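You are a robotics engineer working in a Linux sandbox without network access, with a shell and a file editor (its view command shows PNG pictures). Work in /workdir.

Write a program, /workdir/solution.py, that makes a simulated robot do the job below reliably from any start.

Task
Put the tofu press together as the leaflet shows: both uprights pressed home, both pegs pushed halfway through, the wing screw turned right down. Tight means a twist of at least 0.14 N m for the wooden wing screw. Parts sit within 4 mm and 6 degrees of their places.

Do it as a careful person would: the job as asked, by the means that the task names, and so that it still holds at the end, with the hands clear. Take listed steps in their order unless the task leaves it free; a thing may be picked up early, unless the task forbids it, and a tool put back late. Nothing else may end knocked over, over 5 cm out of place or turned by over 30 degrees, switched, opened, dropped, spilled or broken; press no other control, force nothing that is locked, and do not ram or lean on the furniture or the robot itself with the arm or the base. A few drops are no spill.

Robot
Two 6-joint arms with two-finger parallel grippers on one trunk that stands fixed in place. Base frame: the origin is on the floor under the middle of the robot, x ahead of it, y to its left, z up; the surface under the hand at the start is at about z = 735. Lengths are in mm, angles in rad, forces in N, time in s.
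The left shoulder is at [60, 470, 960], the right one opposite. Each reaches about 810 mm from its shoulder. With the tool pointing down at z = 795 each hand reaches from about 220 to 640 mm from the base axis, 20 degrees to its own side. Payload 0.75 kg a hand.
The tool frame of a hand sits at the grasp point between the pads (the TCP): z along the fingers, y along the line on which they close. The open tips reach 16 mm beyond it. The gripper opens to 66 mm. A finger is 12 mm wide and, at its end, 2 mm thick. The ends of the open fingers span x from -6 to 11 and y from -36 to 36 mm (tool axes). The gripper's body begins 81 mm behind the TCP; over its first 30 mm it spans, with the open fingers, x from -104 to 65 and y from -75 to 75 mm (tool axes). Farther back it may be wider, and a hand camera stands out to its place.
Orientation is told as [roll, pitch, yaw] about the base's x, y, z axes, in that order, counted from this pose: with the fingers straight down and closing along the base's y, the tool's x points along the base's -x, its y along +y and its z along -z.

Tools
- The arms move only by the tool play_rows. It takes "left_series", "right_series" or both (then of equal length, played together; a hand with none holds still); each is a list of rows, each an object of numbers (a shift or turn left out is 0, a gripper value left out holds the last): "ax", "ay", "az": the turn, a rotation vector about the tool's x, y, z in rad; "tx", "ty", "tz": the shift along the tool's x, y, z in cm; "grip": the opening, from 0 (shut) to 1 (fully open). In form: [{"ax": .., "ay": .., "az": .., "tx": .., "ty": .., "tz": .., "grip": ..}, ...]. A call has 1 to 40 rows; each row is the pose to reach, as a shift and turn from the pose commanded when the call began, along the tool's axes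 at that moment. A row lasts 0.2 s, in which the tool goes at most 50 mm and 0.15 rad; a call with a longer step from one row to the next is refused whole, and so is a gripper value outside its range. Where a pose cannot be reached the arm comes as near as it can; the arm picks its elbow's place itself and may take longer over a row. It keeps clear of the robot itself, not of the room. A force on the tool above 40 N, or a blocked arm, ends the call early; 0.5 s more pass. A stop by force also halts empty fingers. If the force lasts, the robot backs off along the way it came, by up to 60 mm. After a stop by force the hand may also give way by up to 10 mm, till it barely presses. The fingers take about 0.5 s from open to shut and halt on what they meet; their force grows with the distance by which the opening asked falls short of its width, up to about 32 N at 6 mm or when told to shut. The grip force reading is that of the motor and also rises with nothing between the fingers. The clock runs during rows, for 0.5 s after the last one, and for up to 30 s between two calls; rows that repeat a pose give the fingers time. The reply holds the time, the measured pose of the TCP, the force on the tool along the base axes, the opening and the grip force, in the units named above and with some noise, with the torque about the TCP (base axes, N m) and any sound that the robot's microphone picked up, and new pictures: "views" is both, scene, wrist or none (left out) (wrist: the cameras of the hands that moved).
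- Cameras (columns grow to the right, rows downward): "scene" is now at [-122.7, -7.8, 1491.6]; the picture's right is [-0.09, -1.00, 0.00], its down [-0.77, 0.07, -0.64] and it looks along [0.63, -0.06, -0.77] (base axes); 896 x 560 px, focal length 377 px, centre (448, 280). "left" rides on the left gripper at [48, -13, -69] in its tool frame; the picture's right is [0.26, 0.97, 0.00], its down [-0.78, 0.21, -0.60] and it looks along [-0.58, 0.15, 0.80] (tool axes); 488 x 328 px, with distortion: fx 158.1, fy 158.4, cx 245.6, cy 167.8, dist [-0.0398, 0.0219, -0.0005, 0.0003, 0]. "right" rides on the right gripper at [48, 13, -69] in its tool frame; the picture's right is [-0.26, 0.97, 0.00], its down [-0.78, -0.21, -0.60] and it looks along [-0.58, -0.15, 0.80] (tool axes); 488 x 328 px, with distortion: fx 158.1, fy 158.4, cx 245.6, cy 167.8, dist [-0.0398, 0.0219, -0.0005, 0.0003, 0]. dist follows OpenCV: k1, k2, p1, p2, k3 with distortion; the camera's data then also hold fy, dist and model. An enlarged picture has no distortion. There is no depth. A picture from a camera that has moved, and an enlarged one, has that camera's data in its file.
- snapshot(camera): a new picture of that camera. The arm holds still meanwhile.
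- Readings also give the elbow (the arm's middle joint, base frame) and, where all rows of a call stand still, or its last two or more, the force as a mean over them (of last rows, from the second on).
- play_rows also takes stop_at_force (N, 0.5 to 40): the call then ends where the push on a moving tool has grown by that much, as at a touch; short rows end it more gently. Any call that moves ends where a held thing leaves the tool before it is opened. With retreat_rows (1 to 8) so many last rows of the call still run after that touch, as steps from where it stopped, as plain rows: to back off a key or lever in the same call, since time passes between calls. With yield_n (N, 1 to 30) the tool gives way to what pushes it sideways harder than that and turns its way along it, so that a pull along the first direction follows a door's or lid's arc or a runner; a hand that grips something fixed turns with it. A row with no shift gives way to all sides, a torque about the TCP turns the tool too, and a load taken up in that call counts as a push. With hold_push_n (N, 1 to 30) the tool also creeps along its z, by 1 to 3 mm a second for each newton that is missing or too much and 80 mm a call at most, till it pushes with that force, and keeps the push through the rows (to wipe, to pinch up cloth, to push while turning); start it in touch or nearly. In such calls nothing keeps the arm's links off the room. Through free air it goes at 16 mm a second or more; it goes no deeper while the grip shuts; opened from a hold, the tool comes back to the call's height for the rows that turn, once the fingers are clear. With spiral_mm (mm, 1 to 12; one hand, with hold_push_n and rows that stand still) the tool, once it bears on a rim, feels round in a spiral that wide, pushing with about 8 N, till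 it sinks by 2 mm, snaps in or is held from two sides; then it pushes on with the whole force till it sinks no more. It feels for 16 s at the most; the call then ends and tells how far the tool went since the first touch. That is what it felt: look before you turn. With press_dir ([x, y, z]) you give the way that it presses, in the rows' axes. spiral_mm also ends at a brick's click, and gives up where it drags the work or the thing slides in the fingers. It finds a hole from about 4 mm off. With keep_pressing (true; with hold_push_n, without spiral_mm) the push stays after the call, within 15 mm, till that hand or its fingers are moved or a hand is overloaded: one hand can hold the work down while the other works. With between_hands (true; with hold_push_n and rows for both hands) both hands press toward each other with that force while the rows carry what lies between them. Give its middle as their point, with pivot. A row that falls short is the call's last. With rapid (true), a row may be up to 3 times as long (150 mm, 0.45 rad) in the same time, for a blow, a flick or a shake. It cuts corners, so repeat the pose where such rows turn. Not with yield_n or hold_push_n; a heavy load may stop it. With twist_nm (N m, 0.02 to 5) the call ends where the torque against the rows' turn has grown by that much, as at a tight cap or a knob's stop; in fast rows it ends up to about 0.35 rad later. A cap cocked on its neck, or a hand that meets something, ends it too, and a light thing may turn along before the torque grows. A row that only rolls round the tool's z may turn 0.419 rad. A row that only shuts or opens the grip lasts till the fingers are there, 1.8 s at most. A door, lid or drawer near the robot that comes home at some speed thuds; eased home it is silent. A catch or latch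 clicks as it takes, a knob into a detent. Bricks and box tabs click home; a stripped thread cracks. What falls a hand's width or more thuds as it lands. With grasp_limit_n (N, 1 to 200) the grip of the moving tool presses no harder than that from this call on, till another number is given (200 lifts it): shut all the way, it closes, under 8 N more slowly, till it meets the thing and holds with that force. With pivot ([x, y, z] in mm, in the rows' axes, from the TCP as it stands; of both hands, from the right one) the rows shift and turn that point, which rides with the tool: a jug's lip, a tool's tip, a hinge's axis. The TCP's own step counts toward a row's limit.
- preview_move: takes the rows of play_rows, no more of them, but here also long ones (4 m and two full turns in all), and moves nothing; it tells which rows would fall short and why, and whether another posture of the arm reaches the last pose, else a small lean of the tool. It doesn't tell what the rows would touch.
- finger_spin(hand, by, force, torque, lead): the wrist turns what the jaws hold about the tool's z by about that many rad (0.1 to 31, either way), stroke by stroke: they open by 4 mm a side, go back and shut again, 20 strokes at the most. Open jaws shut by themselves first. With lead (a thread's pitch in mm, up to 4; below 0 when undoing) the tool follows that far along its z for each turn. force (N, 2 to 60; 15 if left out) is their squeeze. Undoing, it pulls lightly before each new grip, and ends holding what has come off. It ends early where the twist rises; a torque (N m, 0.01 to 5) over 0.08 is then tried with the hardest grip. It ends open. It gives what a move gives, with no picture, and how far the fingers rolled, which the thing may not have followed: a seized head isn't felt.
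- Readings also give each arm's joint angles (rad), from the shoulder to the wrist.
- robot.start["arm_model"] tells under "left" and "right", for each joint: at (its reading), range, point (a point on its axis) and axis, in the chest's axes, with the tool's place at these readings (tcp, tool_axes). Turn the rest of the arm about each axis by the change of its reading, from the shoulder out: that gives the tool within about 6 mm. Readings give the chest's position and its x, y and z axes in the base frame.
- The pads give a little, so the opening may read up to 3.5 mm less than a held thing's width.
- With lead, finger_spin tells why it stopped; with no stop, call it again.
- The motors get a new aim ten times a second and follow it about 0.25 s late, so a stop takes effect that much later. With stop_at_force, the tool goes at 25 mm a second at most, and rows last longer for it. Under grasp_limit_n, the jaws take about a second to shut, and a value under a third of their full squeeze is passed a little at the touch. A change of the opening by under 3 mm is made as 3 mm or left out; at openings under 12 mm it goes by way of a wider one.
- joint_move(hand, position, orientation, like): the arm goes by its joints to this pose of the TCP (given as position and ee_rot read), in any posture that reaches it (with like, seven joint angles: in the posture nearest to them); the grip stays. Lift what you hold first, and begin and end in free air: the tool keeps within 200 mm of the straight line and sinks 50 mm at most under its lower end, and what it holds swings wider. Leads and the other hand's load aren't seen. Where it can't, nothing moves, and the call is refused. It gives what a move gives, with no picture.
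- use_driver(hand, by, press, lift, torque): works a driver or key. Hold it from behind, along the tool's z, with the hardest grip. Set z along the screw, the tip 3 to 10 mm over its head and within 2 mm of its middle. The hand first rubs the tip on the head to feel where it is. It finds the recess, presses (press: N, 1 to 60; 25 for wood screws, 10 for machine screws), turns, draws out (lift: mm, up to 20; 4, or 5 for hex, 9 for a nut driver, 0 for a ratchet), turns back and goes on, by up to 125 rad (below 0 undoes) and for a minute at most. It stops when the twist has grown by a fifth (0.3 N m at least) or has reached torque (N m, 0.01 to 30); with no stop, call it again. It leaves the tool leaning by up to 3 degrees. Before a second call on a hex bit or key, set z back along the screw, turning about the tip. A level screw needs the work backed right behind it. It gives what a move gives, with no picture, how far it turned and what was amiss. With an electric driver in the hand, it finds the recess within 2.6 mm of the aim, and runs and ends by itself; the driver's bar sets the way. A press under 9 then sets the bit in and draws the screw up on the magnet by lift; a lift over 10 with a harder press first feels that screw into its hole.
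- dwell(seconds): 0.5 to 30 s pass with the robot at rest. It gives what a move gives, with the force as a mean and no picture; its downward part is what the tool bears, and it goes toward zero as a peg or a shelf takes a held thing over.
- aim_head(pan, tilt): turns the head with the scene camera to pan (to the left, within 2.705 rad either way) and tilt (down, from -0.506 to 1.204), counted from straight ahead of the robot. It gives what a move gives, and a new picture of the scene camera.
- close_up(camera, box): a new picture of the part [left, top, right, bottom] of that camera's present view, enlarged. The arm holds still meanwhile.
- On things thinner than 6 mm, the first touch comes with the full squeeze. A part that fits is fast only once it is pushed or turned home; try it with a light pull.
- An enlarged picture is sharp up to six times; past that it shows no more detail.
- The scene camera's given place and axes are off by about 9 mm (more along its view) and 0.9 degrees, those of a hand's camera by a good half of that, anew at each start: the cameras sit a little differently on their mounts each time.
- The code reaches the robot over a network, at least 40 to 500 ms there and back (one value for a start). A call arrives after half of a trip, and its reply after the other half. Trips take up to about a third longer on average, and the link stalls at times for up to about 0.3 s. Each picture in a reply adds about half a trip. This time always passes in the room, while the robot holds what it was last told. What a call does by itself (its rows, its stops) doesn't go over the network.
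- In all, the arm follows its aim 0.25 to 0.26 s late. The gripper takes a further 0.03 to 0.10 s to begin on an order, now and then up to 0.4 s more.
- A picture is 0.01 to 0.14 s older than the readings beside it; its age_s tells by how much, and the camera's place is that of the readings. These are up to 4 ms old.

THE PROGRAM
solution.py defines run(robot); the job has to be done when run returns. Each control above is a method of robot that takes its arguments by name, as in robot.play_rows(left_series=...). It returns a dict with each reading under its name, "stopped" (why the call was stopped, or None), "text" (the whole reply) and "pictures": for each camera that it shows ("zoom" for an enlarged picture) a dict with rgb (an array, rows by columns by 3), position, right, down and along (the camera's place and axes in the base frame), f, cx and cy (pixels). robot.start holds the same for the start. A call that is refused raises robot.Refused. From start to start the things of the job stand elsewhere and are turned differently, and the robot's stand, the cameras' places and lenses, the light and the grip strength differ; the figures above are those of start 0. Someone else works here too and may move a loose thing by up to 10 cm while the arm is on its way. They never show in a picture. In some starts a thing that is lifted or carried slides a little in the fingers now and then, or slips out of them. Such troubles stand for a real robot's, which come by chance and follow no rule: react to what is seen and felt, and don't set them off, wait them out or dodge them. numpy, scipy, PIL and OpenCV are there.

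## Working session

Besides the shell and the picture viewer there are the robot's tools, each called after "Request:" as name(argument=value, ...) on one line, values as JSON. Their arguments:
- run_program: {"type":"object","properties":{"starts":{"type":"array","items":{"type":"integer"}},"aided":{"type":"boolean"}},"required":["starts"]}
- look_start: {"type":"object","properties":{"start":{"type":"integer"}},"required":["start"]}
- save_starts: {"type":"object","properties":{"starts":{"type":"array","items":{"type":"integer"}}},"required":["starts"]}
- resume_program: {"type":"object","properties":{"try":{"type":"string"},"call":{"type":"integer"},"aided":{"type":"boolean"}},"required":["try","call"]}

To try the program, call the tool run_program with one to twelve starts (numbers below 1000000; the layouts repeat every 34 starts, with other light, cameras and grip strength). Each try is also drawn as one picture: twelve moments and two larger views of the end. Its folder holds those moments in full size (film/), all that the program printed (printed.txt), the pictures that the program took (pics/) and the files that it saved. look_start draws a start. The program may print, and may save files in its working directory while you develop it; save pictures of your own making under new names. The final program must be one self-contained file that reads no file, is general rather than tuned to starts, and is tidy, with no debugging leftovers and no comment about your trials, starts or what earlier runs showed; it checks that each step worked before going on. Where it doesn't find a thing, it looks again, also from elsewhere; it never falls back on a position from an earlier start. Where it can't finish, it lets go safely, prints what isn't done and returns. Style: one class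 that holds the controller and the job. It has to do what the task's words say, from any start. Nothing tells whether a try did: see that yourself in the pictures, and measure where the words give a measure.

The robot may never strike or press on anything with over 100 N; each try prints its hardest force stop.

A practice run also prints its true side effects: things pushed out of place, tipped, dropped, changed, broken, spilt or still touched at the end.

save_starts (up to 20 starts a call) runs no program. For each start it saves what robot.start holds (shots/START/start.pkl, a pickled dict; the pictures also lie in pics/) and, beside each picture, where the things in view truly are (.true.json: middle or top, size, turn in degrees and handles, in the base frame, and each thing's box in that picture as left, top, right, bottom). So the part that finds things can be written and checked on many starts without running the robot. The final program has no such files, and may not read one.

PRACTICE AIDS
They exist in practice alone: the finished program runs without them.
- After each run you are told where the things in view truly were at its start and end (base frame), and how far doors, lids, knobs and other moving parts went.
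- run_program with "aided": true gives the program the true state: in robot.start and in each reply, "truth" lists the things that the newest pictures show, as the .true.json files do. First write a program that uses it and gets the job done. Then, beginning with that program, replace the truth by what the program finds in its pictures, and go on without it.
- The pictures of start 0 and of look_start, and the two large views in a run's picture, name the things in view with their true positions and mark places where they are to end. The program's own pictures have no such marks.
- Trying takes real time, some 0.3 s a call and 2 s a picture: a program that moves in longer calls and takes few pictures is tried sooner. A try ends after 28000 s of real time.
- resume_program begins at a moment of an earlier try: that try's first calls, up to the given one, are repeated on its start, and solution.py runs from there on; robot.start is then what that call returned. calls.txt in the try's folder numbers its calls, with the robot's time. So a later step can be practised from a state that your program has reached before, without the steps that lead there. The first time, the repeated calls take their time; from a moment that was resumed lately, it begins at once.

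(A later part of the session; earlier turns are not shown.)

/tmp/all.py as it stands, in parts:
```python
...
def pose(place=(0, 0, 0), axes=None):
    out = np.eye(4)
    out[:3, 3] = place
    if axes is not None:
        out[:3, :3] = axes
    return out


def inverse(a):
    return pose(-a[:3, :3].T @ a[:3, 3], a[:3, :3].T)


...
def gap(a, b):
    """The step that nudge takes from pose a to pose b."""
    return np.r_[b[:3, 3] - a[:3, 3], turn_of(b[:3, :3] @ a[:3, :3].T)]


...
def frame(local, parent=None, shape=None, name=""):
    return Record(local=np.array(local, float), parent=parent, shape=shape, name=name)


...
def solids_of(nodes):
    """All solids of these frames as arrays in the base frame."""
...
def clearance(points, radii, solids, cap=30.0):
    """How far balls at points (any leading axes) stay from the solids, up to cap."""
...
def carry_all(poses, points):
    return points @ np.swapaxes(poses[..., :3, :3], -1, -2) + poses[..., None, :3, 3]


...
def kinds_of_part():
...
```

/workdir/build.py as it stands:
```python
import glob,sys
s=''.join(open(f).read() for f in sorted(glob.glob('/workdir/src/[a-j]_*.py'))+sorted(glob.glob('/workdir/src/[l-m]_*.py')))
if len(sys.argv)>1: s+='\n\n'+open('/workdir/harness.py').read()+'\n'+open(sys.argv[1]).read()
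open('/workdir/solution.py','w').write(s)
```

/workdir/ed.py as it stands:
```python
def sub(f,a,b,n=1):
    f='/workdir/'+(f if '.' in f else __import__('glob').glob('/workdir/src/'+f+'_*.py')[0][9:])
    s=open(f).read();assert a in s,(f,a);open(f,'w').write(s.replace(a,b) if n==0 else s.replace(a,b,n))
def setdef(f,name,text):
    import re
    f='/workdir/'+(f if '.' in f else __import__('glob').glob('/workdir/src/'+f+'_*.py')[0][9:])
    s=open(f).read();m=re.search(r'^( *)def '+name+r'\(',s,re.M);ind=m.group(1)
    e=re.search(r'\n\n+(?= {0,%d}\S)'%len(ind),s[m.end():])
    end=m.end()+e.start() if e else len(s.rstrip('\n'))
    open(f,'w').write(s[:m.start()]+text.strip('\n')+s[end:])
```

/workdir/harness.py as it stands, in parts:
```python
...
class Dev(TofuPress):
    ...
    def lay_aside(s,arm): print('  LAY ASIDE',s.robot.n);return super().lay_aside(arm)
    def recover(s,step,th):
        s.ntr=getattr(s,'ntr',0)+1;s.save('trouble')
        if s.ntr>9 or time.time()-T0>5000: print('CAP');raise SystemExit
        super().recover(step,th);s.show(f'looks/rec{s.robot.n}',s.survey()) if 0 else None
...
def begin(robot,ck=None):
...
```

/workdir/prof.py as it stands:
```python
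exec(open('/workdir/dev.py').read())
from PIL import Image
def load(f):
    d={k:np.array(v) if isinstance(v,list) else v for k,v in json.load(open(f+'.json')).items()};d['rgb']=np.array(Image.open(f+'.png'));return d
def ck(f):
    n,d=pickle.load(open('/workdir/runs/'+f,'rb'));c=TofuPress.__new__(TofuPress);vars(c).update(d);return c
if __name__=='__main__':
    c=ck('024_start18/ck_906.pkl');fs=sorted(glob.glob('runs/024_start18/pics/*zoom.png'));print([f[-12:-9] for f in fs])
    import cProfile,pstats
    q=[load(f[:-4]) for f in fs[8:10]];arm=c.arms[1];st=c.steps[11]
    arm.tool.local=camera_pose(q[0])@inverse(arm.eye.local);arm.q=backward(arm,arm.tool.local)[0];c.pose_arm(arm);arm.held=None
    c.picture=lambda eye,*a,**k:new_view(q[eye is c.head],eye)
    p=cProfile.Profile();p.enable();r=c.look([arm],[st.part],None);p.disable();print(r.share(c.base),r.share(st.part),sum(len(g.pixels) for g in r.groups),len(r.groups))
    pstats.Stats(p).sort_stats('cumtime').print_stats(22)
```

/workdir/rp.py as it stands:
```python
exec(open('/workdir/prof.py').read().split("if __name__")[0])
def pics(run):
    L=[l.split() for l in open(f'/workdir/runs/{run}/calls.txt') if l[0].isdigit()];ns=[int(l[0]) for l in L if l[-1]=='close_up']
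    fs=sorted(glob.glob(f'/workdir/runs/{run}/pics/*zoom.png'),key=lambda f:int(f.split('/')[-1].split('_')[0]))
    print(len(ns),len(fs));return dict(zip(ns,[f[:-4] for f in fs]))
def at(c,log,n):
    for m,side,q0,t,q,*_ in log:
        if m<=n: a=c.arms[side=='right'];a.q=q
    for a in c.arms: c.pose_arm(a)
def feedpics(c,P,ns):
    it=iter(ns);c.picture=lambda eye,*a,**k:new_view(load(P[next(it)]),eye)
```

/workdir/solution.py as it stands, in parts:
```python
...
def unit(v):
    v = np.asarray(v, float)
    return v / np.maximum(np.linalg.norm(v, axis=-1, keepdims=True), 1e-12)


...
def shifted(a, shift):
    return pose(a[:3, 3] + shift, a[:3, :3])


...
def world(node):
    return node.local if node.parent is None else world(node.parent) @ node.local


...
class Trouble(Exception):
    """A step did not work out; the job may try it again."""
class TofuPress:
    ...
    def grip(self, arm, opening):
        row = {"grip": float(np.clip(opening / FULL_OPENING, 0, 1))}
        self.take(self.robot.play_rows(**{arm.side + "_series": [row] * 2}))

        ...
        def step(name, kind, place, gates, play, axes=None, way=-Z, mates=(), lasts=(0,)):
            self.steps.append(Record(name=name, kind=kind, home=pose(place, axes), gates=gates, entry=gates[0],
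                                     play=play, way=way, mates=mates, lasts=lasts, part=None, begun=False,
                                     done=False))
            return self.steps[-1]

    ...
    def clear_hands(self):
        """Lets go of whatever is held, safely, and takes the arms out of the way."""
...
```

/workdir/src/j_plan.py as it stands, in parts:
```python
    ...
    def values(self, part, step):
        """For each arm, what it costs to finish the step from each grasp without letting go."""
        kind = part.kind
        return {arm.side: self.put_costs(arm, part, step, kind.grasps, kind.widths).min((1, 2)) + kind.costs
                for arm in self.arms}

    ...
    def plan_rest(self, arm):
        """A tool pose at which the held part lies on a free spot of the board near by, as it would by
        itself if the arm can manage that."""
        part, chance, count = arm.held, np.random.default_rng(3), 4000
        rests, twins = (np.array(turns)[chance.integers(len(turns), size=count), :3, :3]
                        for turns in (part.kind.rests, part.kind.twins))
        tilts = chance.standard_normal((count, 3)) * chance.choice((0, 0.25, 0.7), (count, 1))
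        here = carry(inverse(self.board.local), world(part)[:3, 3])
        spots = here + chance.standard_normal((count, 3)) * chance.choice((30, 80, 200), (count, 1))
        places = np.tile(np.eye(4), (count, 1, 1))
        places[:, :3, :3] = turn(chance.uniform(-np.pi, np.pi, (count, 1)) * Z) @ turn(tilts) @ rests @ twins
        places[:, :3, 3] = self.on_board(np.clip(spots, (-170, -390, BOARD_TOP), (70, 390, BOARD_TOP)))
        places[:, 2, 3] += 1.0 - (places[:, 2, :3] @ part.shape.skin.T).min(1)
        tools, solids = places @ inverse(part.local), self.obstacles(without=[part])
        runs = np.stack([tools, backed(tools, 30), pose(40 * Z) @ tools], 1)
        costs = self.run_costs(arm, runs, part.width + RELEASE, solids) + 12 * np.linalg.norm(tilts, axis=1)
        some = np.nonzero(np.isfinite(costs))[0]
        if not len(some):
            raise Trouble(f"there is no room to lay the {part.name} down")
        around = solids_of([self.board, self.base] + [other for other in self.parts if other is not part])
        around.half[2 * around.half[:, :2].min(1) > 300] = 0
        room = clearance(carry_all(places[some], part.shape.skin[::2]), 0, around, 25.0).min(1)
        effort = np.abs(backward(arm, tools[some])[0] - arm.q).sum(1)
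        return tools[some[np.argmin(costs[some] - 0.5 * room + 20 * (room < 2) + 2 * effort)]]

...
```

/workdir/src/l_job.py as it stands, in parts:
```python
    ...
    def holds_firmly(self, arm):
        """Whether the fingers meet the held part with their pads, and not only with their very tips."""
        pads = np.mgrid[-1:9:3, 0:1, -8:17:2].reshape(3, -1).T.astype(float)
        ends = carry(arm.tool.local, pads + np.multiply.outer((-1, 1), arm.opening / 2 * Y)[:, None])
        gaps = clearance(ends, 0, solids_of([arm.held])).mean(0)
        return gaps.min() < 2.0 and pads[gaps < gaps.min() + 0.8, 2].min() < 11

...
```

```bash
cd /workdir; export OMP_NUM_THREADS=1 OPENBLAS_NUM_THREADS=1; cat > /tmp/e.py <<'E'
from ed import *
sub('j','''        around = solids_of([self.board, self.base] + [other for other in self.parts if other is not part])
        around.half[2 * around.half[:, :2].min(1) > 300] = 0
        room = clearance(carry_all(places[some], part.shape.skin[::2]), 0, around, 25.0).min(1)
''','''        room = clearance(carry_all(pose(25 * Z) @ places[some], part.shape.skin[::2]), 0, solids, 25.0).min(1)
''')
sub('j','costs[some] - 0.5 * room + 20 * (room < 2) + 2 * effort','costs[some] - room + 2 * effort')
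E
PYTHONPATH=. python3 /tmp/e.py; cat > w10.py <<'E'
exec(open('/workdir/rp.py').read())
c=ck('030_start106/ck_606.pkl');arm=c.arms[1];old=arm.held;K=kinds_of_part()
for k in vars(K).values():
    o=[]
    for slide in (0,4,6,8,12,17):
        n=0;I=range(0,len(k.grasps),7)
        for i in I:
            arm.held=frame(pose(slide*Z)@inverse(k.grasps[i]),arm.tool,k.shape);arm.opening=k.widths[i]-1.2;n+=c.holds_firmly(arm)
        o.append(round(n/len(I),2))
    print(k.name,o)
arm.held=old
for f in ('030_start106/ck_615.pkl','030_start106/ck_47.pkl','030_start106/ck_232.pkl','030_start106/ck_275.pkl','030_start106/ck_323.pkl','030_start106/ck_442.pkl','030_start106/ck_542.pkl','030_start109/ck_631.pkl'):
    c=ck(f);arm=[a for a in c.arms if a.held][0];t=time.time();T=c.plan_rest(arm)
    print(arm.held.name,c.holds_firmly(arm),gap(arm.tool.local,T)*[1,1,1,57,57,57],(T@arm.held.local)[:3,2:].T.ravel(),f'{time.time()-t:.1f}s')
E
python3 w10.py
```

```text
long side [np.float64(1.0), np.float64(0.99), np.float64(0.92), np.float64(0.89), np.float64(0.89), np.float64(0.62)]
short side [np.float64(1.0), np.float64(0.99), np.float64(0.96), np.float64(0.96), np.float64(0.88), np.float64(0.7)]
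plate [np.float64(1.0), np.float64(1.0), np.float64(1.0), np.float64(0.82), np.float64(0.36), np.float64(0.16)]
block [np.float64(1.0), np.float64(1.0), np.float64(1.0), np.float64(0.94), np.float64(0.61), np.float64(0.33)]
upright [np.float64(1.0), np.float64(1.0), np.float64(1.0), np.float64(1.0), np.float64(0.98), np.float64(0.74)]
beam [np.float64(1.0), np.float64(1.0), np.float64(1.0), np.float64(1.0), np.float64(1.0), np.float64(0.79)]
peg [np.float64(1.0), np.float64(0.93), np.float64(0.66), np.float64(0.41), np.float64(0.26), np.float64(0.19)]
wing screw [np.float64(1.0), np.float64(1.0), np.float64(0.96), np.float64(0.6), np.float64(0.15), np.float64(0.04)]
wing screw True [ -8.33  22.54 -41.56  -0.3    0.34   8.44] [   0.46   -0.68   -0.57  362.7  -328.7   790.59] 0.4s
long side True [ -0.8   30.62 -17.13 -20.62   0.43   3.46] [  0.     0.34   0.94 526.23 294.23 808.31] 0.2s
plate True [-12.61   8.06 -29.56   0.52   0.23   6.  ] [  -0.      0.      1.    469.45 -293.46  767.  ] 0.2s
block True [ 59.84 110.46 -17.78   0.16  -1.67   2.99] [   0.01   -1.      0.    500.31 -420.99  770.  ] 0.2s
upright True [ 32.03  82.71 -29.66  -0.22  -0.06  25.13] [ -0.    -0.     1.   381.27 354.55 819.  ] 0.3s
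beam True [ -5.3   -7.81 -29.26   0.17  -0.07   6.48] [  -0.      0.      1.    559.23 -345.08  760.  ] 0.3s
peg True [-13.01 -54.25 -26.85 -15.31  19.72  17.61] [   0.9     0.24   -0.37  319.25 -339.76  765.34] 0.3s
wing screw True [-32.38 -29.18 -22.19 -13.54  -4.07  31.01] [   0.85    0.47   -0.22  579.38 -397.8   769.85] 0.1s
```

```bash
cd /workdir; cat > xdrop.py <<'E'
class Drop(Dev):
    def drop(s,arm):
        print('  INJECT drop',s.robot.n,world(arm.held)[:3,3]);s.grip(arm,min(arm.opening+22,66));s.grip(arm,0)
        s.slide(arm,shifted(arm.tool.local,5*Z))
    def pick(s,part,plan,step):
        super().pick(part,plan,step);m=s.mode
        if m=='lift':
            s.mode=None;arm=plan.arm;way=unit((s.base.local[:3,3]-world(part)[:3,3])*[1,1,0])
            s.slide(arm,shifted(arm.tool.local,s.rng.uniform(10,30)*Z+s.rng.uniform(0,15)*way));s.drop(arm)
        if m=='lay':
            s.mode=None;print('  INJECT lay');s.lay_aside(plan.arm);raise Trouble('laid')
    def pass_on(s,*a):
        t=super().pass_on(*a)
        if s.mode=='pass': s.mode=None;s.drop(t)
        return t
    def wind_down(s,step): return
    def recover(s,step,th):
        s.ntr=0;s.tries+=1
        if s.tries>5: raise KeyError
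        super().recover(step,th)
    def carry_out(s,step):
        if step.done or any(m.part is None for m,_ in step.mates): return
        s.tries=0;k=s.steps.index(step) if 0 else [x.name for x in s.steps].index(step.name)
        s.mode=s.rng.choice(['lift','lay','pass'],p=[.5,.15,.35]) if step.name in ('right short side','right upright','left peg') else s.rng.choice(['lift','lay',None],p=[.65,.15,.2])
        try: super().carry_out(step)
        except KeyError: print('GIVE UP',step.name);s.clear_hands()
def run(robot):
    c=begin(robot);c.__class__=Drop;c.rng=np.random.default_rng(int(abs(robot.start['left_position'][0]*1000)));c.run()
E
sed -i 's/time.time()-T0>5000/time.time()-T0>6000/' harness.py; python3 build.py xdrop.py; python3 -c "import ast;ast.parse(open('solution.py').read())"
```

```text
(no output)
```

Request:
run_program(starts=[137,138,141,147])

```text
start 137: the program ran to its end; ended at 1629 s after 806 calls; force stops 0; side effects: none; picture: runs/031_start137/film.png
truly, at the start (base frame, mm): long mould side middle [625.0, 320.0, 780.0], turned -90.0 degrees; short mould side middle [510.0, 320.0, 777.0], turned -90.0 degrees; locking peg middle [385.0, -180.0, 761.0], turned -90.0 degrees; long mould side middle [570.0, 320.0, 780.0], turned -90.0 degrees; short mould side middle [455.0, 320.0, 777.0], turned -90.0 degrees; locking peg middle [385.0, -235.0, 761.0], turned -90.0 degrees; pressing plate middle [505.0, -225.0, 766.0], turned -90.0 degrees; pressure block middle [353.0, -425.0, 775.0], turned 56.0 degrees; press beam middle [618.0, -285.0, 759.0], turned -90.0 degrees; press upright middle [413.0, 408.0, 760.0], turned 80.0 degrees; press upright middle [322.0, 255.0, 760.0], turned -176.0 degrees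; wooden wing screw middle [500.0, -353.0, 762.0], turned 33.0 degrees; tofu press board middle [490.0, 20.0, 753.0], turned -90.0 degrees; tofu press base middle [540.0, 20.0, 759.0], turned -90.0 degrees; four-dot tile middle [400.0, 710.0, 740.0], turned -1.0 degrees; four-bamboo tile middle [431.0, 710.0, 740.0], turned -1.0 degrees
truly, at the end (base frame, mm): long mould side middle [590.0, 326.0, 770.0], turned -103.0 degrees; short mould side middle [510.0, 320.0, 777.0], turned -90.0 degrees; locking peg middle [374.0, 59.0, 751.0], turned 174.0 degrees; long mould side middle [592.0, 21.0, 798.0], turned -90.0 degrees; short mould side middle [455.0, 320.0, 777.0], turned -90.0 degrees; locking peg middle [543.0, 129.0, 876.0], turned 91.0 degrees; pressing plate middle [544.0, 23.0, 790.0], turned -90.0 degrees; pressure block middle [544.0, 23.0, 809.0], turned 14.0 degrees; press beam middle [543.0, 21.0, 859.0], turned -90.0 degrees; press upright middle [542.0, -87.0, 824.0], turned 90.0 degrees; press upright middle [542.0, 129.0, 824.0], turned 90.0 degrees; wooden wing screw middle [543.0, 21.0, 893.0], turned 105.0 degrees; six-dot tile middle [309.0, 710.0, 740.0], turned -1.0 degrees; seven-dot tile middle [278.0, 710.0, 740.0], turned 0.0 degrees; five-dot tile middle [339.0, 710.0, 740.0], turned 0.0 degrees; nine-dot tile middle [248.0, 710.0, 740.0], turned 0.0 degrees
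ect True w8.0 pad [  0.   0. -34.] tilt 89 (1.7s)
  forget peg
right peg: no peg is in sight that could be taken
== ck 769 trouble t=1552.1 real=2413
  best_match 771 base 0.74
  find 772 long side NONE
  find 773 peg [375.4  41.2 751.5] [-0.1 -1.  -0. ] 0.76
  plan peg left cost inf direct True w8.0 pad [  0.   0. -34.] tilt 89 (1.7s)
  forget peg
right peg: no peg is in sight that could be taken
== ck 773 trouble t=1552.1 real=2429
  best_match 775 base 0.71
  find 776 long side NONE
  find 777 peg [375.6  41.2 751.1] [0.1 1.  0. ] 0.76
  plan peg left cost inf direct True w8.0 pad [  0.   0. -34.] tilt 91 (1.6s)
  forget peg
right peg: no peg is in sight that could be taken
== ck 777 trouble t=1552.1 real=2447
  best_match 779 base 0.71
  find 780 long side NONE
  find 781 peg [375.6  41.2 751.1] [-0.1 -1.  -0. ] 0.74
  plan peg left cost inf direct True w8.0 pad [  0.   0. -34.] tilt 89 (1.7s)
  forget peg
right peg: no peg is in sight that could be taken
== ck 781 trouble t=1552.1 real=2464
  best_match 783 base 0.71
  find 784 long side NONE
  find 785 peg [375.6  41.2 751.1] [-0.1 -1.  -0. ] 0.74
  look 788 all 0.77 base 0.86 0.6/0.1 | tool 0.3/0.2
  find 792 long side NONE
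  look 797 all 0.84 base 0.93 0.4/0.1 | tool 0.6/0.2
  find 799 long side NONE
  plan peg left cost inf direct True w8.0 pad [  0.   0. -34.] tilt 89 (2.5s)
  forget peg
right peg: no peg is in sight that could be taken
== ck 801 trouble t=1615.5 real=2532
  best_match 803 base 0.70
  find 804 long side NONE
  find 805 peg [375.6  41.2 751.2] [0.1 1.  0. ] 0.75
  plan peg left cost inf direct True w8.0 pad [  0.   0. -34.] tilt 91 (2.5s)
  forget peg
right peg: no peg is in sight that could be taken
GIVE UP right peg
  look 806 all 0.88 base 0.84 0.2/0.1 | long side 0.1/0.0 0.44 | plate 0.3/0.1 0.89 | block 0.0/0.0 0.90 | upright 0.1/0.2 0.91 | upright 0.2/0.2 0.88 | beam 0.2/0.1 0.93 | peg 0.2/0.2 0.89 | wing screw 0.1/0.1 0.82
Not done: near long side, left short side, right short side, right peg, wing screw
 END far long side: out -0.1 lag 0.2 aside 0.9 askew 0.3
 END plate: out 0.8 lag 1.3 aside 2.8 askew 0.4
 END block: out 0.4 lag 0.6 aside 0.5 askew 0.4
 END left upright: out 0.4 lag 0.5 aside 0.5 askew 0.6
 END right upright: out 1.1 lag 1.1 aside 1.2 askew 0.7
 END beam: out 0.3 lag 0.5 aside 1.4 askew 0.4
 END left peg: out -0.5 lag -0.4 aside 0.6 askew 0.4
 END wing screw: out 21.0 lag 21.0 aside 0.6 askew 0.2
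base [543.6   2.6 771. ] -0.1 t=1615.5 calls 806 real=2560

start 138: the program ran to its end; ended at 2009 s after 1038 calls; force stops 0; side effects: none; picture: runs/031_start138/film.png
truly, at the start (base frame, mm): long mould side middle [575.0, 270.0, 780.0], turned -90.0 degrees; short mould side middle [460.0, 270.0, 777.0], turned -90.0 degrees; locking peg middle [335.0, -230.0, 761.0], turned -90.0 degrees; long mould side middle [520.0, 270.0, 780.0], turned -90.0 degrees; short mould side middle [405.0, 270.0, 777.0], turned -90.0 degrees; locking peg middle [335.0, -285.0, 761.0], turned -90.0 degrees; pressing plate middle [321.0, -34.0, 766.0], turned -66.0 degrees; pressure block middle [369.0, -476.0, 775.0], turned 137.0 degrees; press beam middle [568.0, -335.0, 759.0], turned -90.0 degrees; press upright middle [280.0, 365.0, 760.0], turned 159.0 degrees; press upright middle [305.0, 279.0, 760.0], turned 9.0 degrees; wooden wing screw middle [350.0, -367.0, 762.0], turned 98.0 degrees; tofu press board middle [440.0, -30.0, 753.0], turned -90.0 degrees; tofu press base middle [490.0, -30.0, 759.0], turned -90.0 degrees; one-bamboo tile middle [320.0, 660.0, 740.0], turned 0.0 degrees; four-dot tile middle [350.0, 660.0, 740.0], turned -1.0 degrees
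truly, at the end (base frame, mm): long mould side middle [450.0, -23.0, 798.0], turned -94.0 degrees; short mould side middle [505.0, 38.0, 801.0], turned -4.0 degrees; locking peg middle [367.0, -15.0, 751.0], turned 154.0 degrees; long mould side middle [550.0, -31.0, 798.0], turned -94.0 degrees; short mould side middle [495.0, -91.0, 801.0], turned -4.0 degrees; locking peg middle [509.0, 81.0, 876.0], turned 86.0 degrees; pressing plate middle [502.0, -25.0, 790.0], turned -94.0 degrees; pressure block middle [503.0, -26.0, 809.0], turned 42.0 degrees; press beam middle [501.0, -26.0, 859.0], turned -94.0 degrees; press upright middle [509.0, 81.0, 824.0], turned 86.0 degrees; press upright middle [492.0, -134.0, 824.0], turned -94.0 degrees; wooden wing screw middle [501.0, -26.0, 893.0], turned 101.0 degrees; five-dot tile middle [289.0, 660.0, 740.0], turned 0.0 degrees; one-bamboo tile middle [320.0, 660.0, 740.0], turned 0.0 degrees; six-dot tile middle [258.0, 660.0, 740.0], turned -1.0 degrees; four-dot tile middle [350.0, 660.0, 740.0], turned -1.0 degrees
0s)
  forget peg
right peg: no peg is in sight that could be taken
== ck 1008 trouble t=1947.0 real=3130
  best_match 1010 base 0.90
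  find 1011 peg [367.5 -26.6 751.3] [0.4 0.9 0. ] 0.84
  plan peg left cost inf direct True w8.0 pad [  0.   0. -34.] tilt 92 (2.9s)
  forget peg
right peg: no peg is in sight that could be taken
== ck 1011 trouble t=1947.0 real=3144
  best_match 1013 base 0.90
  find 1014 peg [367.3 -26.6 751.6] [0.4 0.9 0. ] 0.83
  plan peg left cost inf direct True w8.0 pad [  0.   0. -34.] tilt 92 (3.1s)
  forget peg
right peg: no peg is in sight that could be taken
== ck 1014 trouble t=1947.0 real=3158
  best_match 1016 base 0.90
  find 1017 peg [367.2 -26.6 751.7] [0.4 0.9 0. ] 0.83
  plan peg left cost inf direct True w8.0 pad [  0.   0. -34.] tilt 91 (3.2s)
  forget peg
right peg: no peg is in sight that could be taken
== ck 1017 trouble t=1947.0 real=3173
  best_match 1019 base 0.90
  find 1020 peg [367.2 -26.6 751.7] [-0.4 -0.9 -0. ] 0.83
  look 1023 all 0.79 base 0.75 0.9/0.4 | tool 0.7/0.4
  look 1030 all 0.77 base 0.52 0.5/0.1 | tool 0.7/0.1
  plan peg left cost inf direct True w8.0 pad [  0.   0. -34.] tilt 89 (2.8s)
  forget peg
right peg: no peg is in sight that could be taken
== ck 1034 trouble t=1999.4 real=3226
  best_match 1036 base 0.91
  find 1037 peg [367.1 -26.6 751.7] [0.4 0.9 0. ] 0.83
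  plan peg left cost inf direct True w8.0 pad [  0.   0. -34.] tilt 91 (2.8s)
  forget peg
right peg: no peg is in sight that could be taken
GIVE UP right peg
  look 1038 all 0.94 base 0.96 0.1/0.1 | long side 0.0/0.0 0.00 | long side 0.2/0.1 0.96 | short side 0.3/0.2 0.88 | short side 0.1/0.3 0.84 | plate 0.3/0.1 0.99 | block 0.3/0.1 0.93 | upright 0.1/0.1 0.96 | upright 0.2/0.2 0.94 | beam 0.4/0.1 0.98 | peg 0.3/0.3 0.93 | wing screw 0.0/0.2 0.87
Not done: right peg, wing screw
 END far long side: out -1.2 lag -0.9 aside 0.8 askew 0.4
 END near long side: out -1.2 lag -0.8 aside 0.9 askew 0.3
 END left short side: out -1.2 lag -0.7 aside 0.4 askew 0.5
 END right short side: out -1.2 lag -1.0 aside 0.3 askew 0.6
 END plate: out -1.0 lag -0.3 aside 1.0 askew 0.6
 END block: out -0.2 lag 0.1 aside 0.5 askew 1.0
 END left upright: out -0.9 lag -0.9 aside 1.2 askew 0.6
 END right upright: out -0.4 lag -0.4 aside 0.4 askew 0.6
 END beam: out -0.4 lag 0.1 aside 0.5 askew 0.6
 END left peg: out -1.5 lag -1.5 aside 0.7 askew 0.4
 END wing screw: out 19.5 lag 19.5 aside 0.4 askew 0.5
base [500.6 -37.8 771.1] -4.4 t=1999.4 calls 1038 real=3243

start 141: the program ran to its end; ended at 2212 s after 1338 calls; force stops 0; side effects: none; picture: runs/031_start141/film.png
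truly, at the start (base frame, mm): long mould side middle [575.0, 270.0, 780.0], turned -90.0 degrees; short mould side middle [460.0, 270.0, 777.0], turned -90.0 degrees; locking peg middle [335.0, -230.0, 761.0], turned -90.0 degrees; long mould side middle [520.0, 270.0, 780.0], turned -90.0 degrees; short mould side middle [405.0, 270.0, 777.0], turned -90.0 degrees; locking peg middle [335.0, -285.0, 761.0], turned -90.0 degrees; pressing plate middle [321.0, -95.0, 766.0], turned 52.0 degrees; pressure block middle [465.0, -332.0, 775.0], turned -127.0 degrees; press beam middle [567.0, -317.0, 759.0], turned 104.0 degrees; press upright middle [328.0, 423.0, 760.0], turned 93.0 degrees; press upright middle [255.0, 233.0, 754.0], turned -180.0 degrees; wooden wing screw middle [466.0, -447.0, 762.0], turned 66.0 degrees; tofu press board middle [440.0, -30.0, 753.0], turned -90.0 degrees; tofu press base middle [490.0, -30.0, 759.0], turned -90.0 degrees; tofu press leaflet middle [750.0, -36.0, 868.0], turned -91.0 degrees; three-dot tile middle [411.0, 660.0, 740.0], turned 1.0 degrees
truly, at the end (base frame, mm): long mould side middle [515.0, -45.0, 776.0], turned -88.0 degrees; short mould side middle [484.0, 275.0, 770.0], turned -90.0 degrees; locking peg middle [488.0, 61.0, 876.0], turned 92.0 degrees; long mould side middle [384.0, -53.0, 765.0], turned -88.0 degrees; short mould side middle [497.0, -149.0, 783.0], turned 10.0 degrees; locking peg middle [335.0, -286.0, 761.0], turned -90.0 degrees; pressing plate middle [495.0, -44.0, 800.0], turned 91.0 degrees; pressure block middle [465.0, -333.0, 775.0], turned -127.0 degrees; press beam middle [567.0, -318.0, 759.0], turned 104.0 degrees; press upright middle [488.0, 60.0, 824.0], turned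 91.0 degrees; press upright middle [253.0, 233.0, 753.0], turned -180.0 degrees; wooden wing screw middle [466.0, -448.0, 762.0], turned 66.0 degrees; five-dot tile middle [289.0, 660.0, 740.0], turned 0.0 degrees; one-bamboo tile middle [320.0, 660.0, 740.0], turned 0.0 degrees; six-dot tile middle [258.0, 660.0, 740.0], turned -1.0 degrees; four-dot tile middle [350.0, 660.0, 740.0], turned -1.0 degrees
ouble t=2060.3 real=3910
  forget peg
  best_match 1261 base 0.67
  find 1262 upright [253.7 244.1 753.5] [-0. -1. -0.] 0.95
  find 1263 peg [ 335.3 -219.2  765.8] [ 1. -0. -0.] 0.77
  plan peg right cost 8.1 direct False w8.0 pad [0. 0. 9.] tilt 0 (2.4s)
  plan peg right cost 8.0 direct False w8.0 pad [0. 0. 9.] tilt 10 (4.3s)
  look 1267 all 0.86 base 0.89 0.4/0.2 | tool 0.9/0.1 | peg 5.4/0.8 0.87
  look 1270 all 0.86 base 0.86 0.0/0.0 | tool 0.3/0.0 | peg 0.1/0.1 0.88
  settle 1274 x4 True tol 1.0 miss 1.4
  grasp 1275 right w8.0 gap 7.4 F33.3 tilt 10
  look 1278 all 0.83 base 0.86 0.2/0.1 | tool 0.1/0.0 | peg 0.3/0.5 0.88
  meet cost 7.9 w8.0 pad [  0.   0. -30.] at [318.   50.9 869.5] (2.3s)
  look 1284 all 0.56 base 0.75 0.3/0.0 | tool 0.7/0.2 | tool 1.8/0.4 | peg 0.1/0.3 0.89
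  look 1289 all 0.59 base 0.75 0.0/0.1 | tool 0.2/0.1 | tool 0.1/0.0 | peg 0.1/0.1 0.89
  grasp 1291 left w8.0 gap 7.4 F33.6 tilt 69
== ck 1295 fetched t=2143.2 real=4091
  look 1299 all 0.65 base 0.77 0.2/0.0 | tool 1.1/0.2 | upright 0.1/0.1 0.95 | peg 0.4/0.0 0.88
  look 1303 all 0.71 base 0.73 0.2/0.0 | tool 0.6/0.2 | upright 0.1/0.0 0.97 | peg 0.3/0.2 0.89
  feed 1310 55.2/0.4 52.5/0.1 51.5/1.0 51.1/1.6 50.6/1.8 50.1/2.0 49.5/2.0 F [-7.  10.7  4.2]
  look 1312 all 0.71 base 0.67 0.6/0.0 | tool 0.3/0.0 | upright 0.0/0.1 0.97 | peg 1.0/0.8 0.86
  feed 1319 55.6/0.3 52.3/1.6 50.4/0.1 46.8/1.6 44.5/0.5 F [-5.1  6.4  2.9]
  look 1321 all 0.73 base 0.73 0.1/0.0 | tool 0.3/0.1 | upright 0.1/0.1 0.97 | peg 1.1/1.2 0.89
  feed 1330 45.3/1.4 36.2/1.8 28.0/1.6 19.8/1.7 11.8/1.6 5.2/2.0 3.5/2.2 2.7/2.0 2.2/2.2 1.7/2.4 F [-6.9  8.5  4.7]
  look 1332 all 0.83 base 1.00 0.8/0.2 | tool 0.4/0.1 | upright 0.1/0.1 0.92 | peg 0.4/0.7 0.93
 held left peg: out 3.0 lag 3.1 aside 2.2 askew 1.0
  look 1337 all 0.73 base 0.98 0.1/0.0 | peg 2.2/0.2 0.90 | upright 0.1/0.0 0.98
 DONE left peg: out 0.8 lag 0.8 aside 0.7 askew 0.2
== ck 1337  t=2211.3 real=4237
  look 1338 all 0.71 base 0.57 0.1/0.0 | long side 0.8/0.2 0.75 | long side 15.5/17.8 0.69 | upright 0.1/0.0 0.97 | peg 0.3/0.1 0.91
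Not done: far long side, near long side, left short side, right short side, plate, block, right upright, beam, right peg, wing screw
 END far long side: out -21.8 lag 30.2 aside 27.7 askew 89.8
 END near long side: out -0.4 lag 14.5 aside 13.4 askew 32.9
 END left upright: out 0.3 lag 0.3 aside 0.3 askew 0.4
 END left peg: out 0.7 lag 0.7 aside 0.8 askew 0.1
base [492.1 -37.6 771. ] 1.8 t=2211.3 calls 1338 real=4240

start 147: the program ran to its end; ended at 989 s after 557 calls; force stops 0; side effects: tp post2 on the floor; picture: runs/031_start147/film.png
truly, at the start (base frame, mm): long mould side middle [625.0, 270.0, 780.0], turned -90.0 degrees; short mould side middle [510.0, 270.0, 777.0], turned -90.0 degrees; locking peg middle [385.0, -230.0, 761.0], turned -90.0 degrees; long mould side middle [570.0, 270.0, 780.0], turned -90.0 degrees; short mould side middle [455.0, 270.0, 777.0], turned -90.0 degrees; locking peg middle [385.0, -285.0, 761.0], turned -90.0 degrees; pressing plate middle [519.0, -316.0, 766.0], turned 77.0 degrees; pressure block middle [409.0, -471.0, 775.0], turned -168.0 degrees; press beam middle [618.0, -335.0, 759.0], turned -90.0 degrees; press upright middle [363.0, 406.0, 760.0], turned 113.0 degrees; press upright middle [307.0, 215.0, 755.0], turned 180.0 degrees; wooden wing screw middle [347.0, -343.0, 762.0], turned -83.0 degrees; tofu press board middle [490.0, -30.0, 753.0], turned -90.0 degrees; tofu press base middle [540.0, -30.0, 759.0], turned -90.0 degrees
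truly, at the end (base frame, mm): long mould side middle [675.0, 277.0, 749.0], turned -86.0 degrees; short mould side middle [510.0, 270.0, 777.0], turned -90.0 degrees; locking peg middle [393.0, -221.0, 767.0], turned -90.0 degrees; long mould side middle [591.0, -33.0, 798.0], turned -90.0 degrees; short mould side middle [455.0, 270.0, 777.0], turned -90.0 degrees; locking peg middle [542.0, 76.0, 876.0], turned 90.0 degrees; pressing plate middle [540.0, -30.0, 790.0], turned 90.0 degrees; pressure block middle [540.0, -30.0, 809.0], turned -89.0 degrees; press beam middle [618.0, -335.0, 759.0], turned -90.0 degrees; press upright middle [541.0, 76.0, 824.0], turned 90.0 degrees; press upright middle [126.0, 286.0, 13.0], turned 14.0 degrees; wooden wing screw middle [347.0, -343.0, 762.0], turned -83.0 degrees; six-dot tile middle [308.0, 660.0, 740.0], turned -1.0 degrees; seven-dot tile middle [278.0, 660.0, 740.0], turned 0.0 degrees; five-dot tile middle [339.0, 660.0, 740.0], turned 0.0 degrees; nine-dot tile middle [248.0, 660.0, 740.0], turned 0.0 degrees

  grasp 484 right w8.0 gap 7.4 F26.3 tilt 1
  look 487 all 0.89 base 0.97 0.1/0.0 | tool 0.4/0.1 | peg 0.5/0.1 0.82
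  INJECT drop 488 [ 394.5 -230.4  803. ]
left peg: the peg has slipped
== ck 491 trouble t=867.1 real=1123
  forget peg
  best_match 495 base 0.76
  find 495 long side NONE
  find 495 upright NONE
  find 496 peg [644.6 308.2 756. ] [-0.2  1.   0.2] 0.63
  plan peg right cost 8.2 direct False w8.0 pad [0. 0. 9.] tilt 0 (2.6s)
  plan peg left cost 9.2 direct False w8.0 pad [ 0.  0. 30.] tilt 31 (1.7s)
  look 500 all 0.80 base 0.99 0.1/0.0 | tool 1.2/0.1 | peg 0.7/0.9 0.80
  look 503 all 0.82 base 0.99 0.0/0.0 | tool 0.6/0.0 | peg 0.3/0.3 0.83
  grasp 505 right w8.0 gap 7.4 F26.1 tilt 1
  look 508 all 0.78 base 0.99 0.0/0.0 | tool 0.5/0.0 | peg 0.4/0.1 0.80
  meet cost 8.1 w8.0 pad [  0.   0. -30.] at [370.7  -5.3 846.5] (2.1s)
  look 514 all 0.73 base 0.67 0.1/0.1 | tool 1.4/0.2 | tool 1.1/0.2 | peg 0.8/0.8 0.83
  look 518 all 0.83 base 0.82 0.1/0.0 | tool 0.6/0.4 | tool 0.3/0.1 | peg 0.2/0.4 0.89
  grasp 521 left w8.0 gap 7.4 F25.5 tilt 65
== ck 525 fetched t=938.1 real=1247
  look 529 all 0.86 base 0.91 0.1/0.0 | tool 0.8/0.4 | upright 0.2/0.1 0.90 | peg 1.6/0.4 0.82
  settle 531 x2 False tol 0.6 miss 1.8
  look 533 all 0.86 base 0.93 0.1/0.0 | tool 0.5/0.2 | upright 0.2/0.1 0.93 | peg 0.1/0.1 0.80
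  feed 539 54.6/0.8 51.5/0.5 50.1/1.4 46.9/0.3 46.4/0.5 F [-6.3  9.   5.2]
  look 541 all 0.86 base 0.91 0.2/0.0 | tool 0.2/0.1 | upright 0.1/0.2 0.95 | peg 0.8/0.6 0.80
  feed 549 46.9/0.8 38.6/1.0 29.9/0.6 21.4/0.7 13.5/0.7 5.6/0.7 3.2/0.7 2.0/0.9 -0.3/1.1 F [-3.6  2.8  3.9]
  look 551 all 0.88 base 0.84 0.0/0.1 | tool 0.3/0.1 | upright 0.2/0.2 0.94 | peg 0.6/1.2 0.93
 held left peg: out -0.2 lag -0.1 aside 1.8 askew 1.4
  look 556 all 0.91 base 0.91 0.1/0.0 | peg 1.2/0.0 0.85 | upright 0.2/0.3 0.97
 DONE left peg: out -1.3 lag -1.3 aside 0.6 askew 0.0
== ck 556  t=988.6 real=1352
  look 557 all 0.93 base 0.95 0.1/0.1 | long side 0.2/0.1 0.87 | plate 0.4/0.3 0.97 | block 0.3/0.4 0.98 | upright 0.2/0.1 0.97 | peg 0.1/0.2 0.87
Not done: near long side, left short side, right short side, right upright, beam, right peg, wing screw
 END far long side: out -0.7 lag -0.6 aside 1.1 askew 0.2
 END plate: out 0.8 lag 1.0 aside 1.8 askew 0.2
 END block: out -0.5 lag -0.2 aside 0.7 askew 0.6
 END left upright: out -0.2 lag -0.2 aside 0.3 askew 0.3
 END left peg: out -1.3 lag -1.3 aside 0.6 askew 0.2
base [542.3 -41.7 771. ] -0.5 t=988.6 calls 557 real=1354
```

```bash
cd /workdir; cat > lg.sh <<'E'
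grep -v "^  look\|settle\|held \|END\|stroke\|== ck [0-9]* fetched\|== ck [0-9]*  t\|best_match [0-9]* base\|  feed\|  forget" runs/$1/printed.txt | sed 's/ t=.*real=.*//; s/ ([0-9.]*s)$//' | awk '{k=$0; gsub(/[-0-9. ]+/,"",k); if (k ~ /NONE/ && seen[k]++>1) next; print}' | cut -c1-130
E
bash lg.sh 031_start147 | sed -n 8,110p
```

```text
== ck 34 prepared
## far long side
  plan long side left cost 8.5 direct True w14.6 pad [-4.  77.7 27. ] tilt 50
  plan long side left cost 10.6 direct True w14.6 pad [-4.  77.7 27. ] tilt 50
  grasp 43 left w14.6 gap 13.3 F26.2 tilt 50
 DONE far long side: out -0.5 lag -0.4 aside 1.1 askew 0.3
## near long side
  plan long side left cost 3.6 direct True w10.0 pad [ 0. 25. 21.] tilt 40
  grasp 83 left w10.0 gap 9.2 F25.3 tilt 40
  INJECT drop 87 [624.9 250.2 836.9]
near long side: the long side has slipped
== ck 90 trouble
  find 94 long side NONE
  find 99 long side NONE
near long side: no long side is in sight that could be taken
== ck 108 trouble
near long side: no long side is in sight that could be taken
== ck 124 trouble
near long side: no long side is in sight that could be taken
== ck 140 trouble
near long side: no long side is in sight that could be taken
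== ck 156 trouble
near long side: no long side is in sight that could be taken
GIVE UP near long side
## plate
  plan plate right cost 2.4 direct True w21.6 pad [0. 0. 9.] tilt 40
  grasp 184 right w21.6 gap 20.7 F26.1 tilt 40
  INJECT lay
  LAY ASIDE 187
plate: laid
== ck 193 trouble
  plan plate right cost 2.3 direct True w21.6 pad [0. 0. 9.] tilt 40
  grasp 204 right w21.6 gap 20.7 F25.8 tilt 40
 DONE plate: out 0.7 lag 1.1 aside 0.8 askew 0.3
## block
  plan block right cost 2.0 direct True w44.0 pad [0. 0. 0.] tilt 40
  grasp 243 right w44.0 gap 42.9 F25.3 tilt 40
  INJECT lay
  LAY ASIDE 246
block: laid
== ck 252 trouble
  plan block right cost 2.1 direct True w44.0 pad [0. 0. 0.] tilt 40
  grasp 264 right w44.0 gap 42.2 F25.6 tilt 39
 DONE block: out -0.2 lag 0.0 aside 0.6 askew 0.4
## left upright
  plan upright left cost 3.1 direct True w24.0 pad [ 0.  0. 60.] tilt 20
  plan upright left cost 3.5 direct True w32.0 pad [ 0.  0. -6.] tilt 43
  grasp 313 left w24.0 gap 23.3 F26.1 tilt 20
  INJECT drop 317 [372.4 383.9 801.8]
left upright: the upright has slipped
== ck 320 trouble
  find 326 upright [371.3 378.1 759.8] [ 1.  -0.3  0. ] 0.91
  plan upright left cost 3.5 direct True w32.0 pad [ 0.  0. -6.] tilt 43
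  plan upright left cost 3.3 direct True w24.0 pad [ 0.  0. 60.] tilt 0
  grasp 337 left w24.0 gap 23.3 F26.2 tilt 0
   SOUND 368 heard: snap
 DONE left upright: out -0.5 lag -0.4 aside 0.5 askew 0.8
## right upright
  plan upright left cost 8.4 direct False w32.0 pad [  0.   0. -38.] tilt 39
  grasp 384 left w32.0 gap 31.1 F25.9 tilt 40
  INJECT drop 388 [315.8 196.1 798.3]
   SOUND 389 heard: thud
right upright: the upright has slipped
== ck 391 trouble
  find 395 upright NONE
  find 400 upright NONE
right upright: no upright is in sight that could be taken
== ck 409 trouble
right upright: no upright is in sight that could be taken
== ck 425 trouble
right upright: no upright is in sight that could be taken
== ck 441 trouble
right upright: no upright is in sight that could be taken
== ck 457 trouble
right upright: no upright is in sight that could be taken
GIVE UP right upright
## left peg
  plan peg right cost 8.1 direct False w8.0 pad [0. 0. 9.] tilt 0
  plan peg right cost 8.2 direct False w8.0 pad [0. 0. 9.] tilt 0
  grasp 484 right w8.0 gap 7.4 F26.3 tilt 1
  INJECT drop 488 [ 394.5 -230.4  803. ]
left peg: the peg has slipped
== ck 491 trouble
  find 496 peg [644.6 308.2 756. ] [-0.2  1.   0.2] 0.63
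  plan peg right cost 8.2 direct False w8.0 pad [0. 0. 9.] tilt 0
  plan peg left cost 9.2 direct False w8.0 pad [ 0.  0. 30.] tilt 31
  grasp 505 right w8.0 gap 7.4 F26.1 tilt 1
  meet cost 8.1 w8.0 pad [  0.   0. -30.] at [370.7  -5.3 846.5]
  grasp 521 left w8.0 gap 7.4 F25.5 tilt 65
 DONE left peg: out -1.3 lag -1.3 aside 0.6 askew 0.0
Not done: near long side, left short side, right short side, right upright, beam, right peg, wing screw
base [542.3 -41.7 771. ] -0.5
```

View /workdir/runs/031_start147/film.png

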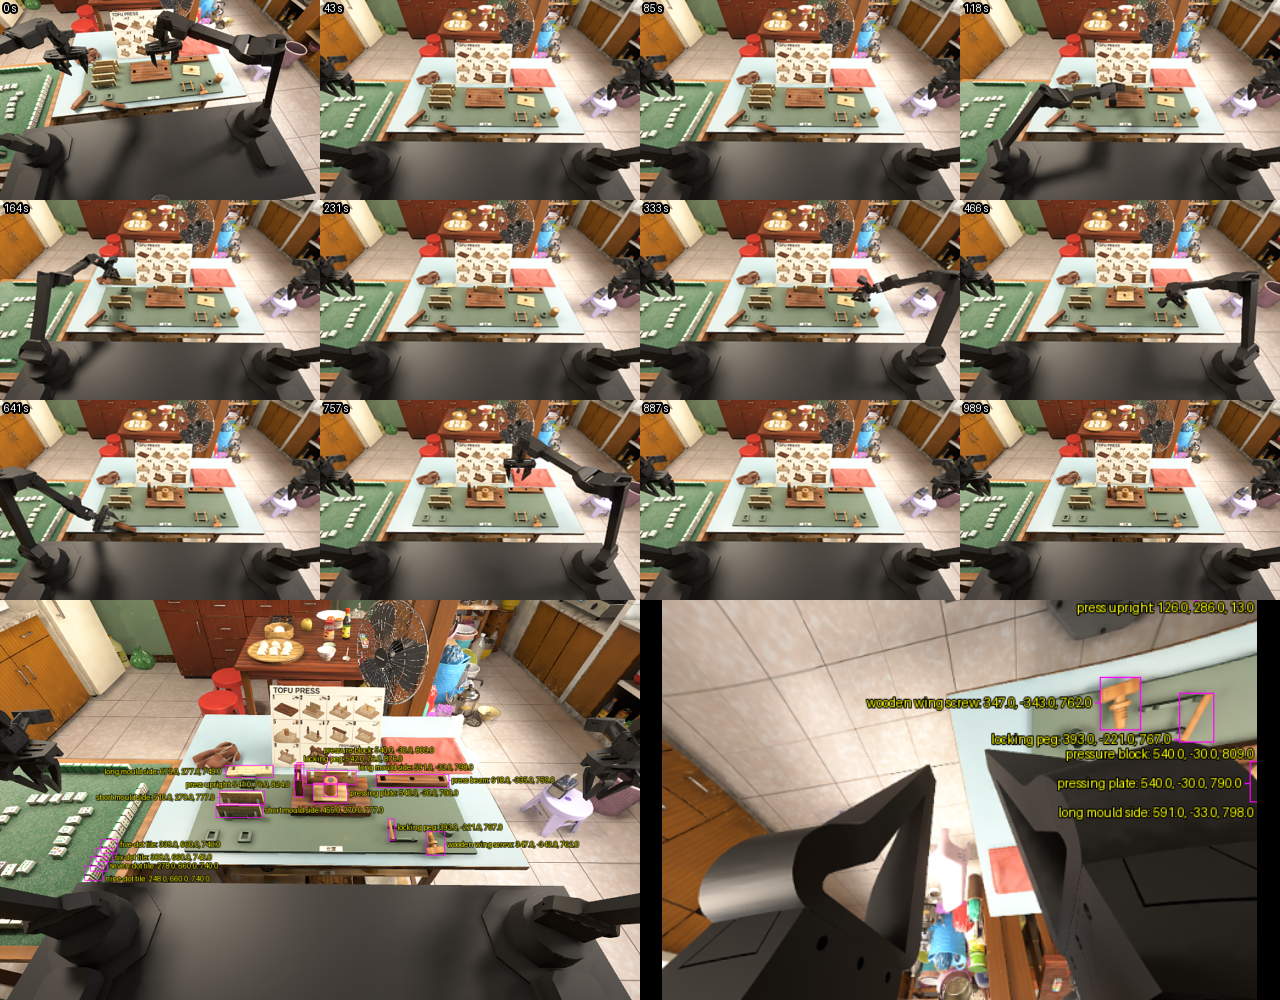

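```bash
cd /workdir; bash lg.sh 031_start137 | sed -n 9,140p | grep -v "^  plan.*inf\|^== ck" | awk '!s[$0]++'
```

```text
## far long side
  plan long side left cost 5.2 direct True w10.0 pad [ 0. 76. 20.] tilt 50
  plan long side left cost 6.5 direct True w10.0 pad [ 0. 76. 20.] tilt 40
  grasp 43 left w10.0 gap 9.0 F32.4 tilt 50
 DONE far long side: out -0.1 lag 0.1 aside 1.0 askew 0.2
## near long side
  plan long side left cost 2.8 direct True w10.0 pad [ 0.  0. 21.] tilt 40
  grasp 81 left w10.0 gap 9.0 F32.9 tilt 40
  INJECT drop 85 [631.5 302.4 833.4]
near long side: the long side has slipped
  find 93 long side NONE
  find 98 beam NONE
  find 101 long side [601.  303.  769.4] [ 1. -0.  0.] 0.43
  plan long side left cost 7.9 direct True w14.6 pad [-4.  77.7 27. ] tilt 0
near long side: the fingers missed the long side
  find 121 beam [ 617.6 -303.9  759.2] [0. 0. 1.] 0.94
  find 122 long side NONE
  find 129 long side [596.8 305.5 769.5] [ 1.  -0.1 -0. ] 0.38
  plan long side left cost 10.9 direct True w14.6 pad [-4.  77.7 27. ] tilt 1
near long side: no long side is in sight that could be taken
GIVE UP near long side
## plate
  plan plate right cost 3.2 direct True w21.6 pad [0. 0. 9.] tilt 40
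  grasp 211 right w21.6 gap 20.8 F32.8 tilt 40
  INJECT drop 215 [ 503.6 -240.9  821.6]
plate: the plate has slipped
  find 225 plate [ 504.1 -241.6  766.3] [-0.  0.  1.] 0.93
  grasp 234 right w21.6 gap 20.8 F33.2 tilt 40
 DONE plate: out 0.4 lag 0.6 aside 2.3 askew 0.2
## block
  plan block right cost 2.5 direct True w44.0 pad [0. 0. 0.] tilt 40
  grasp 271 right w44.0 gap 42.6 F32.6 tilt 40
  INJECT drop 275 [ 358.1 -434.9  836.7]
block: the block has slipped
  find 284 block [ 357.8 -435.2  774.6] [ 0. -0.  1.] 0.84
  grasp 293 right w44.0 gap 42.1 F32.6 tilt 40
 DONE block: out 0.5 lag 0.6 aside 0.4 askew 0.4
## left upright
  plan upright left cost 2.4 direct True w32.0 pad [ 0.  0. 10.] tilt 30
  plan upright left cost 2.6 direct True w24.0 pad [ 0.  0. 38.] tilt 40
  grasp 337 left w32.0 gap 31.0 F32.8 tilt 30
  INJECT drop 341 [325.2 237.5 804.9]
left upright: the upright has slipped
  find 350 upright [324.3 237.3 760.6] [ 0. -1.  0.] 0.89
  plan upright left cost 2.3 direct True w32.0 pad [ 0.  0. 10.] tilt 30
  grasp 359 left w32.0 gap 31.0 F32.8 tilt 30
   SOUND 391 heard: snap
 DONE left upright: out 0.1 lag 0.1 aside 0.6 askew 0.6
## right upright
  plan upright left cost 8.7 direct False w24.0 pad [ 0.  0. 60.] tilt 0
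  grasp 407 left w24.0 gap 23.2 F33.0 tilt 0
  INJECT drop 411 [415.6 381.3 802.1]
right upright: the upright has slipped
  find 420 upright [414.8 380.7 760.3] [ 0.  1. -0.] 0.82
  plan upright left cost 8.6 direct False w24.0 pad [ 0.  0. 60.] tilt 0
  grasp 430 left w24.0 gap 23.2 F33.2 tilt 0
  meet cost 8.3 w32.0 pad [ 0.  0. -6.] at [367.1 -38.9 869.9]
  grasp 447 right w32.0 gap 31.0 F32.9 tilt 75
   SOUND 487 heard: snap
 DONE right upright: out 0.9 lag 0.9 aside 1.4 askew 0.3
## beam
  plan beam right cost 6.1 direct True w44.0 pad [  0. -50.   2.] tilt 40
  grasp 503 right w44.0 gap 43.4 F33.3 tilt 40
  INJECT drop 507 [ 616.7 -303.4  818.9]
beam: the beam has slipped
  find 515 beam [ 616.7 -303.9  759.3] [-0.  0.  1.] 0.94
  plan beam right cost 5.9 direct True w44.0 pad [  0. -50.   2.] tilt 40
  grasp 527 right w44.0 gap 43.4 F33.2 tilt 40
 DONE beam: out 0.6 lag 1.0 aside 0.9 askew 0.6
## left peg
  plan peg right cost 8.7 direct False w8.0 pad [0. 0. 9.] tilt 0
  plan peg right cost 8.8 direct False w8.0 pad [0. 0. 9.] tilt 0
  grasp 569 right w8.0 gap 7.3 F33.4 tilt 0
  meet cost 8.7 w8.0 pad [  0.   0. -34.] at [370.7  -5.3 846.5]
  grasp 586 left w8.0 gap 7.3 F32.9 tilt 70
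  INJECT drop 590 [372.5  -4.6 847.6]
left peg: the peg has slipped
  find 599 peg [375.4  41.2 751.3] [-0.1 -1.  -0. ] 0.73
  grasp 612 right w8.0 gap 7.3 F33.2 tilt 1
  grasp 629 left w8.0 gap 7.3 F32.9 tilt 70
 DONE left peg: out -0.3 lag -0.3 aside 0.7 askew 0.1
## right peg
right peg: no peg is in sight that could be taken
  find 668 peg [375.   41.1 751.9] [0.1 1.  0. ] 0.75
  find 672 peg [375.2  41.1 751.6] [0.1 1.  0. ] 0.77
  find 676 peg [375.6  41.2 751.1] [0.1 1.  0. ] 0.77
  find 680 peg [375.3  41.2 751.6] [-0.1 -1.  -0. ] 0.77
  find 700 peg [375.5  41.2 751.1] [0.1 1.  0. ] 0.72
GIVE UP right peg
## wing screw
  plan wing screw right cost 3.3 direct True w28.0 pad [0.  0.  4.3] tilt 24
  grasp 713 right w28.0 gap 26.4 F32.6 tilt 24
  INJECT drop 717 [ 507.  -370.4  804.4]
wing screw: the wing screw has slipped
  find 726 wing screw [ 506.7 -369.5  762.6] [ 0.6 -0.8 -0.2] 0.77
```

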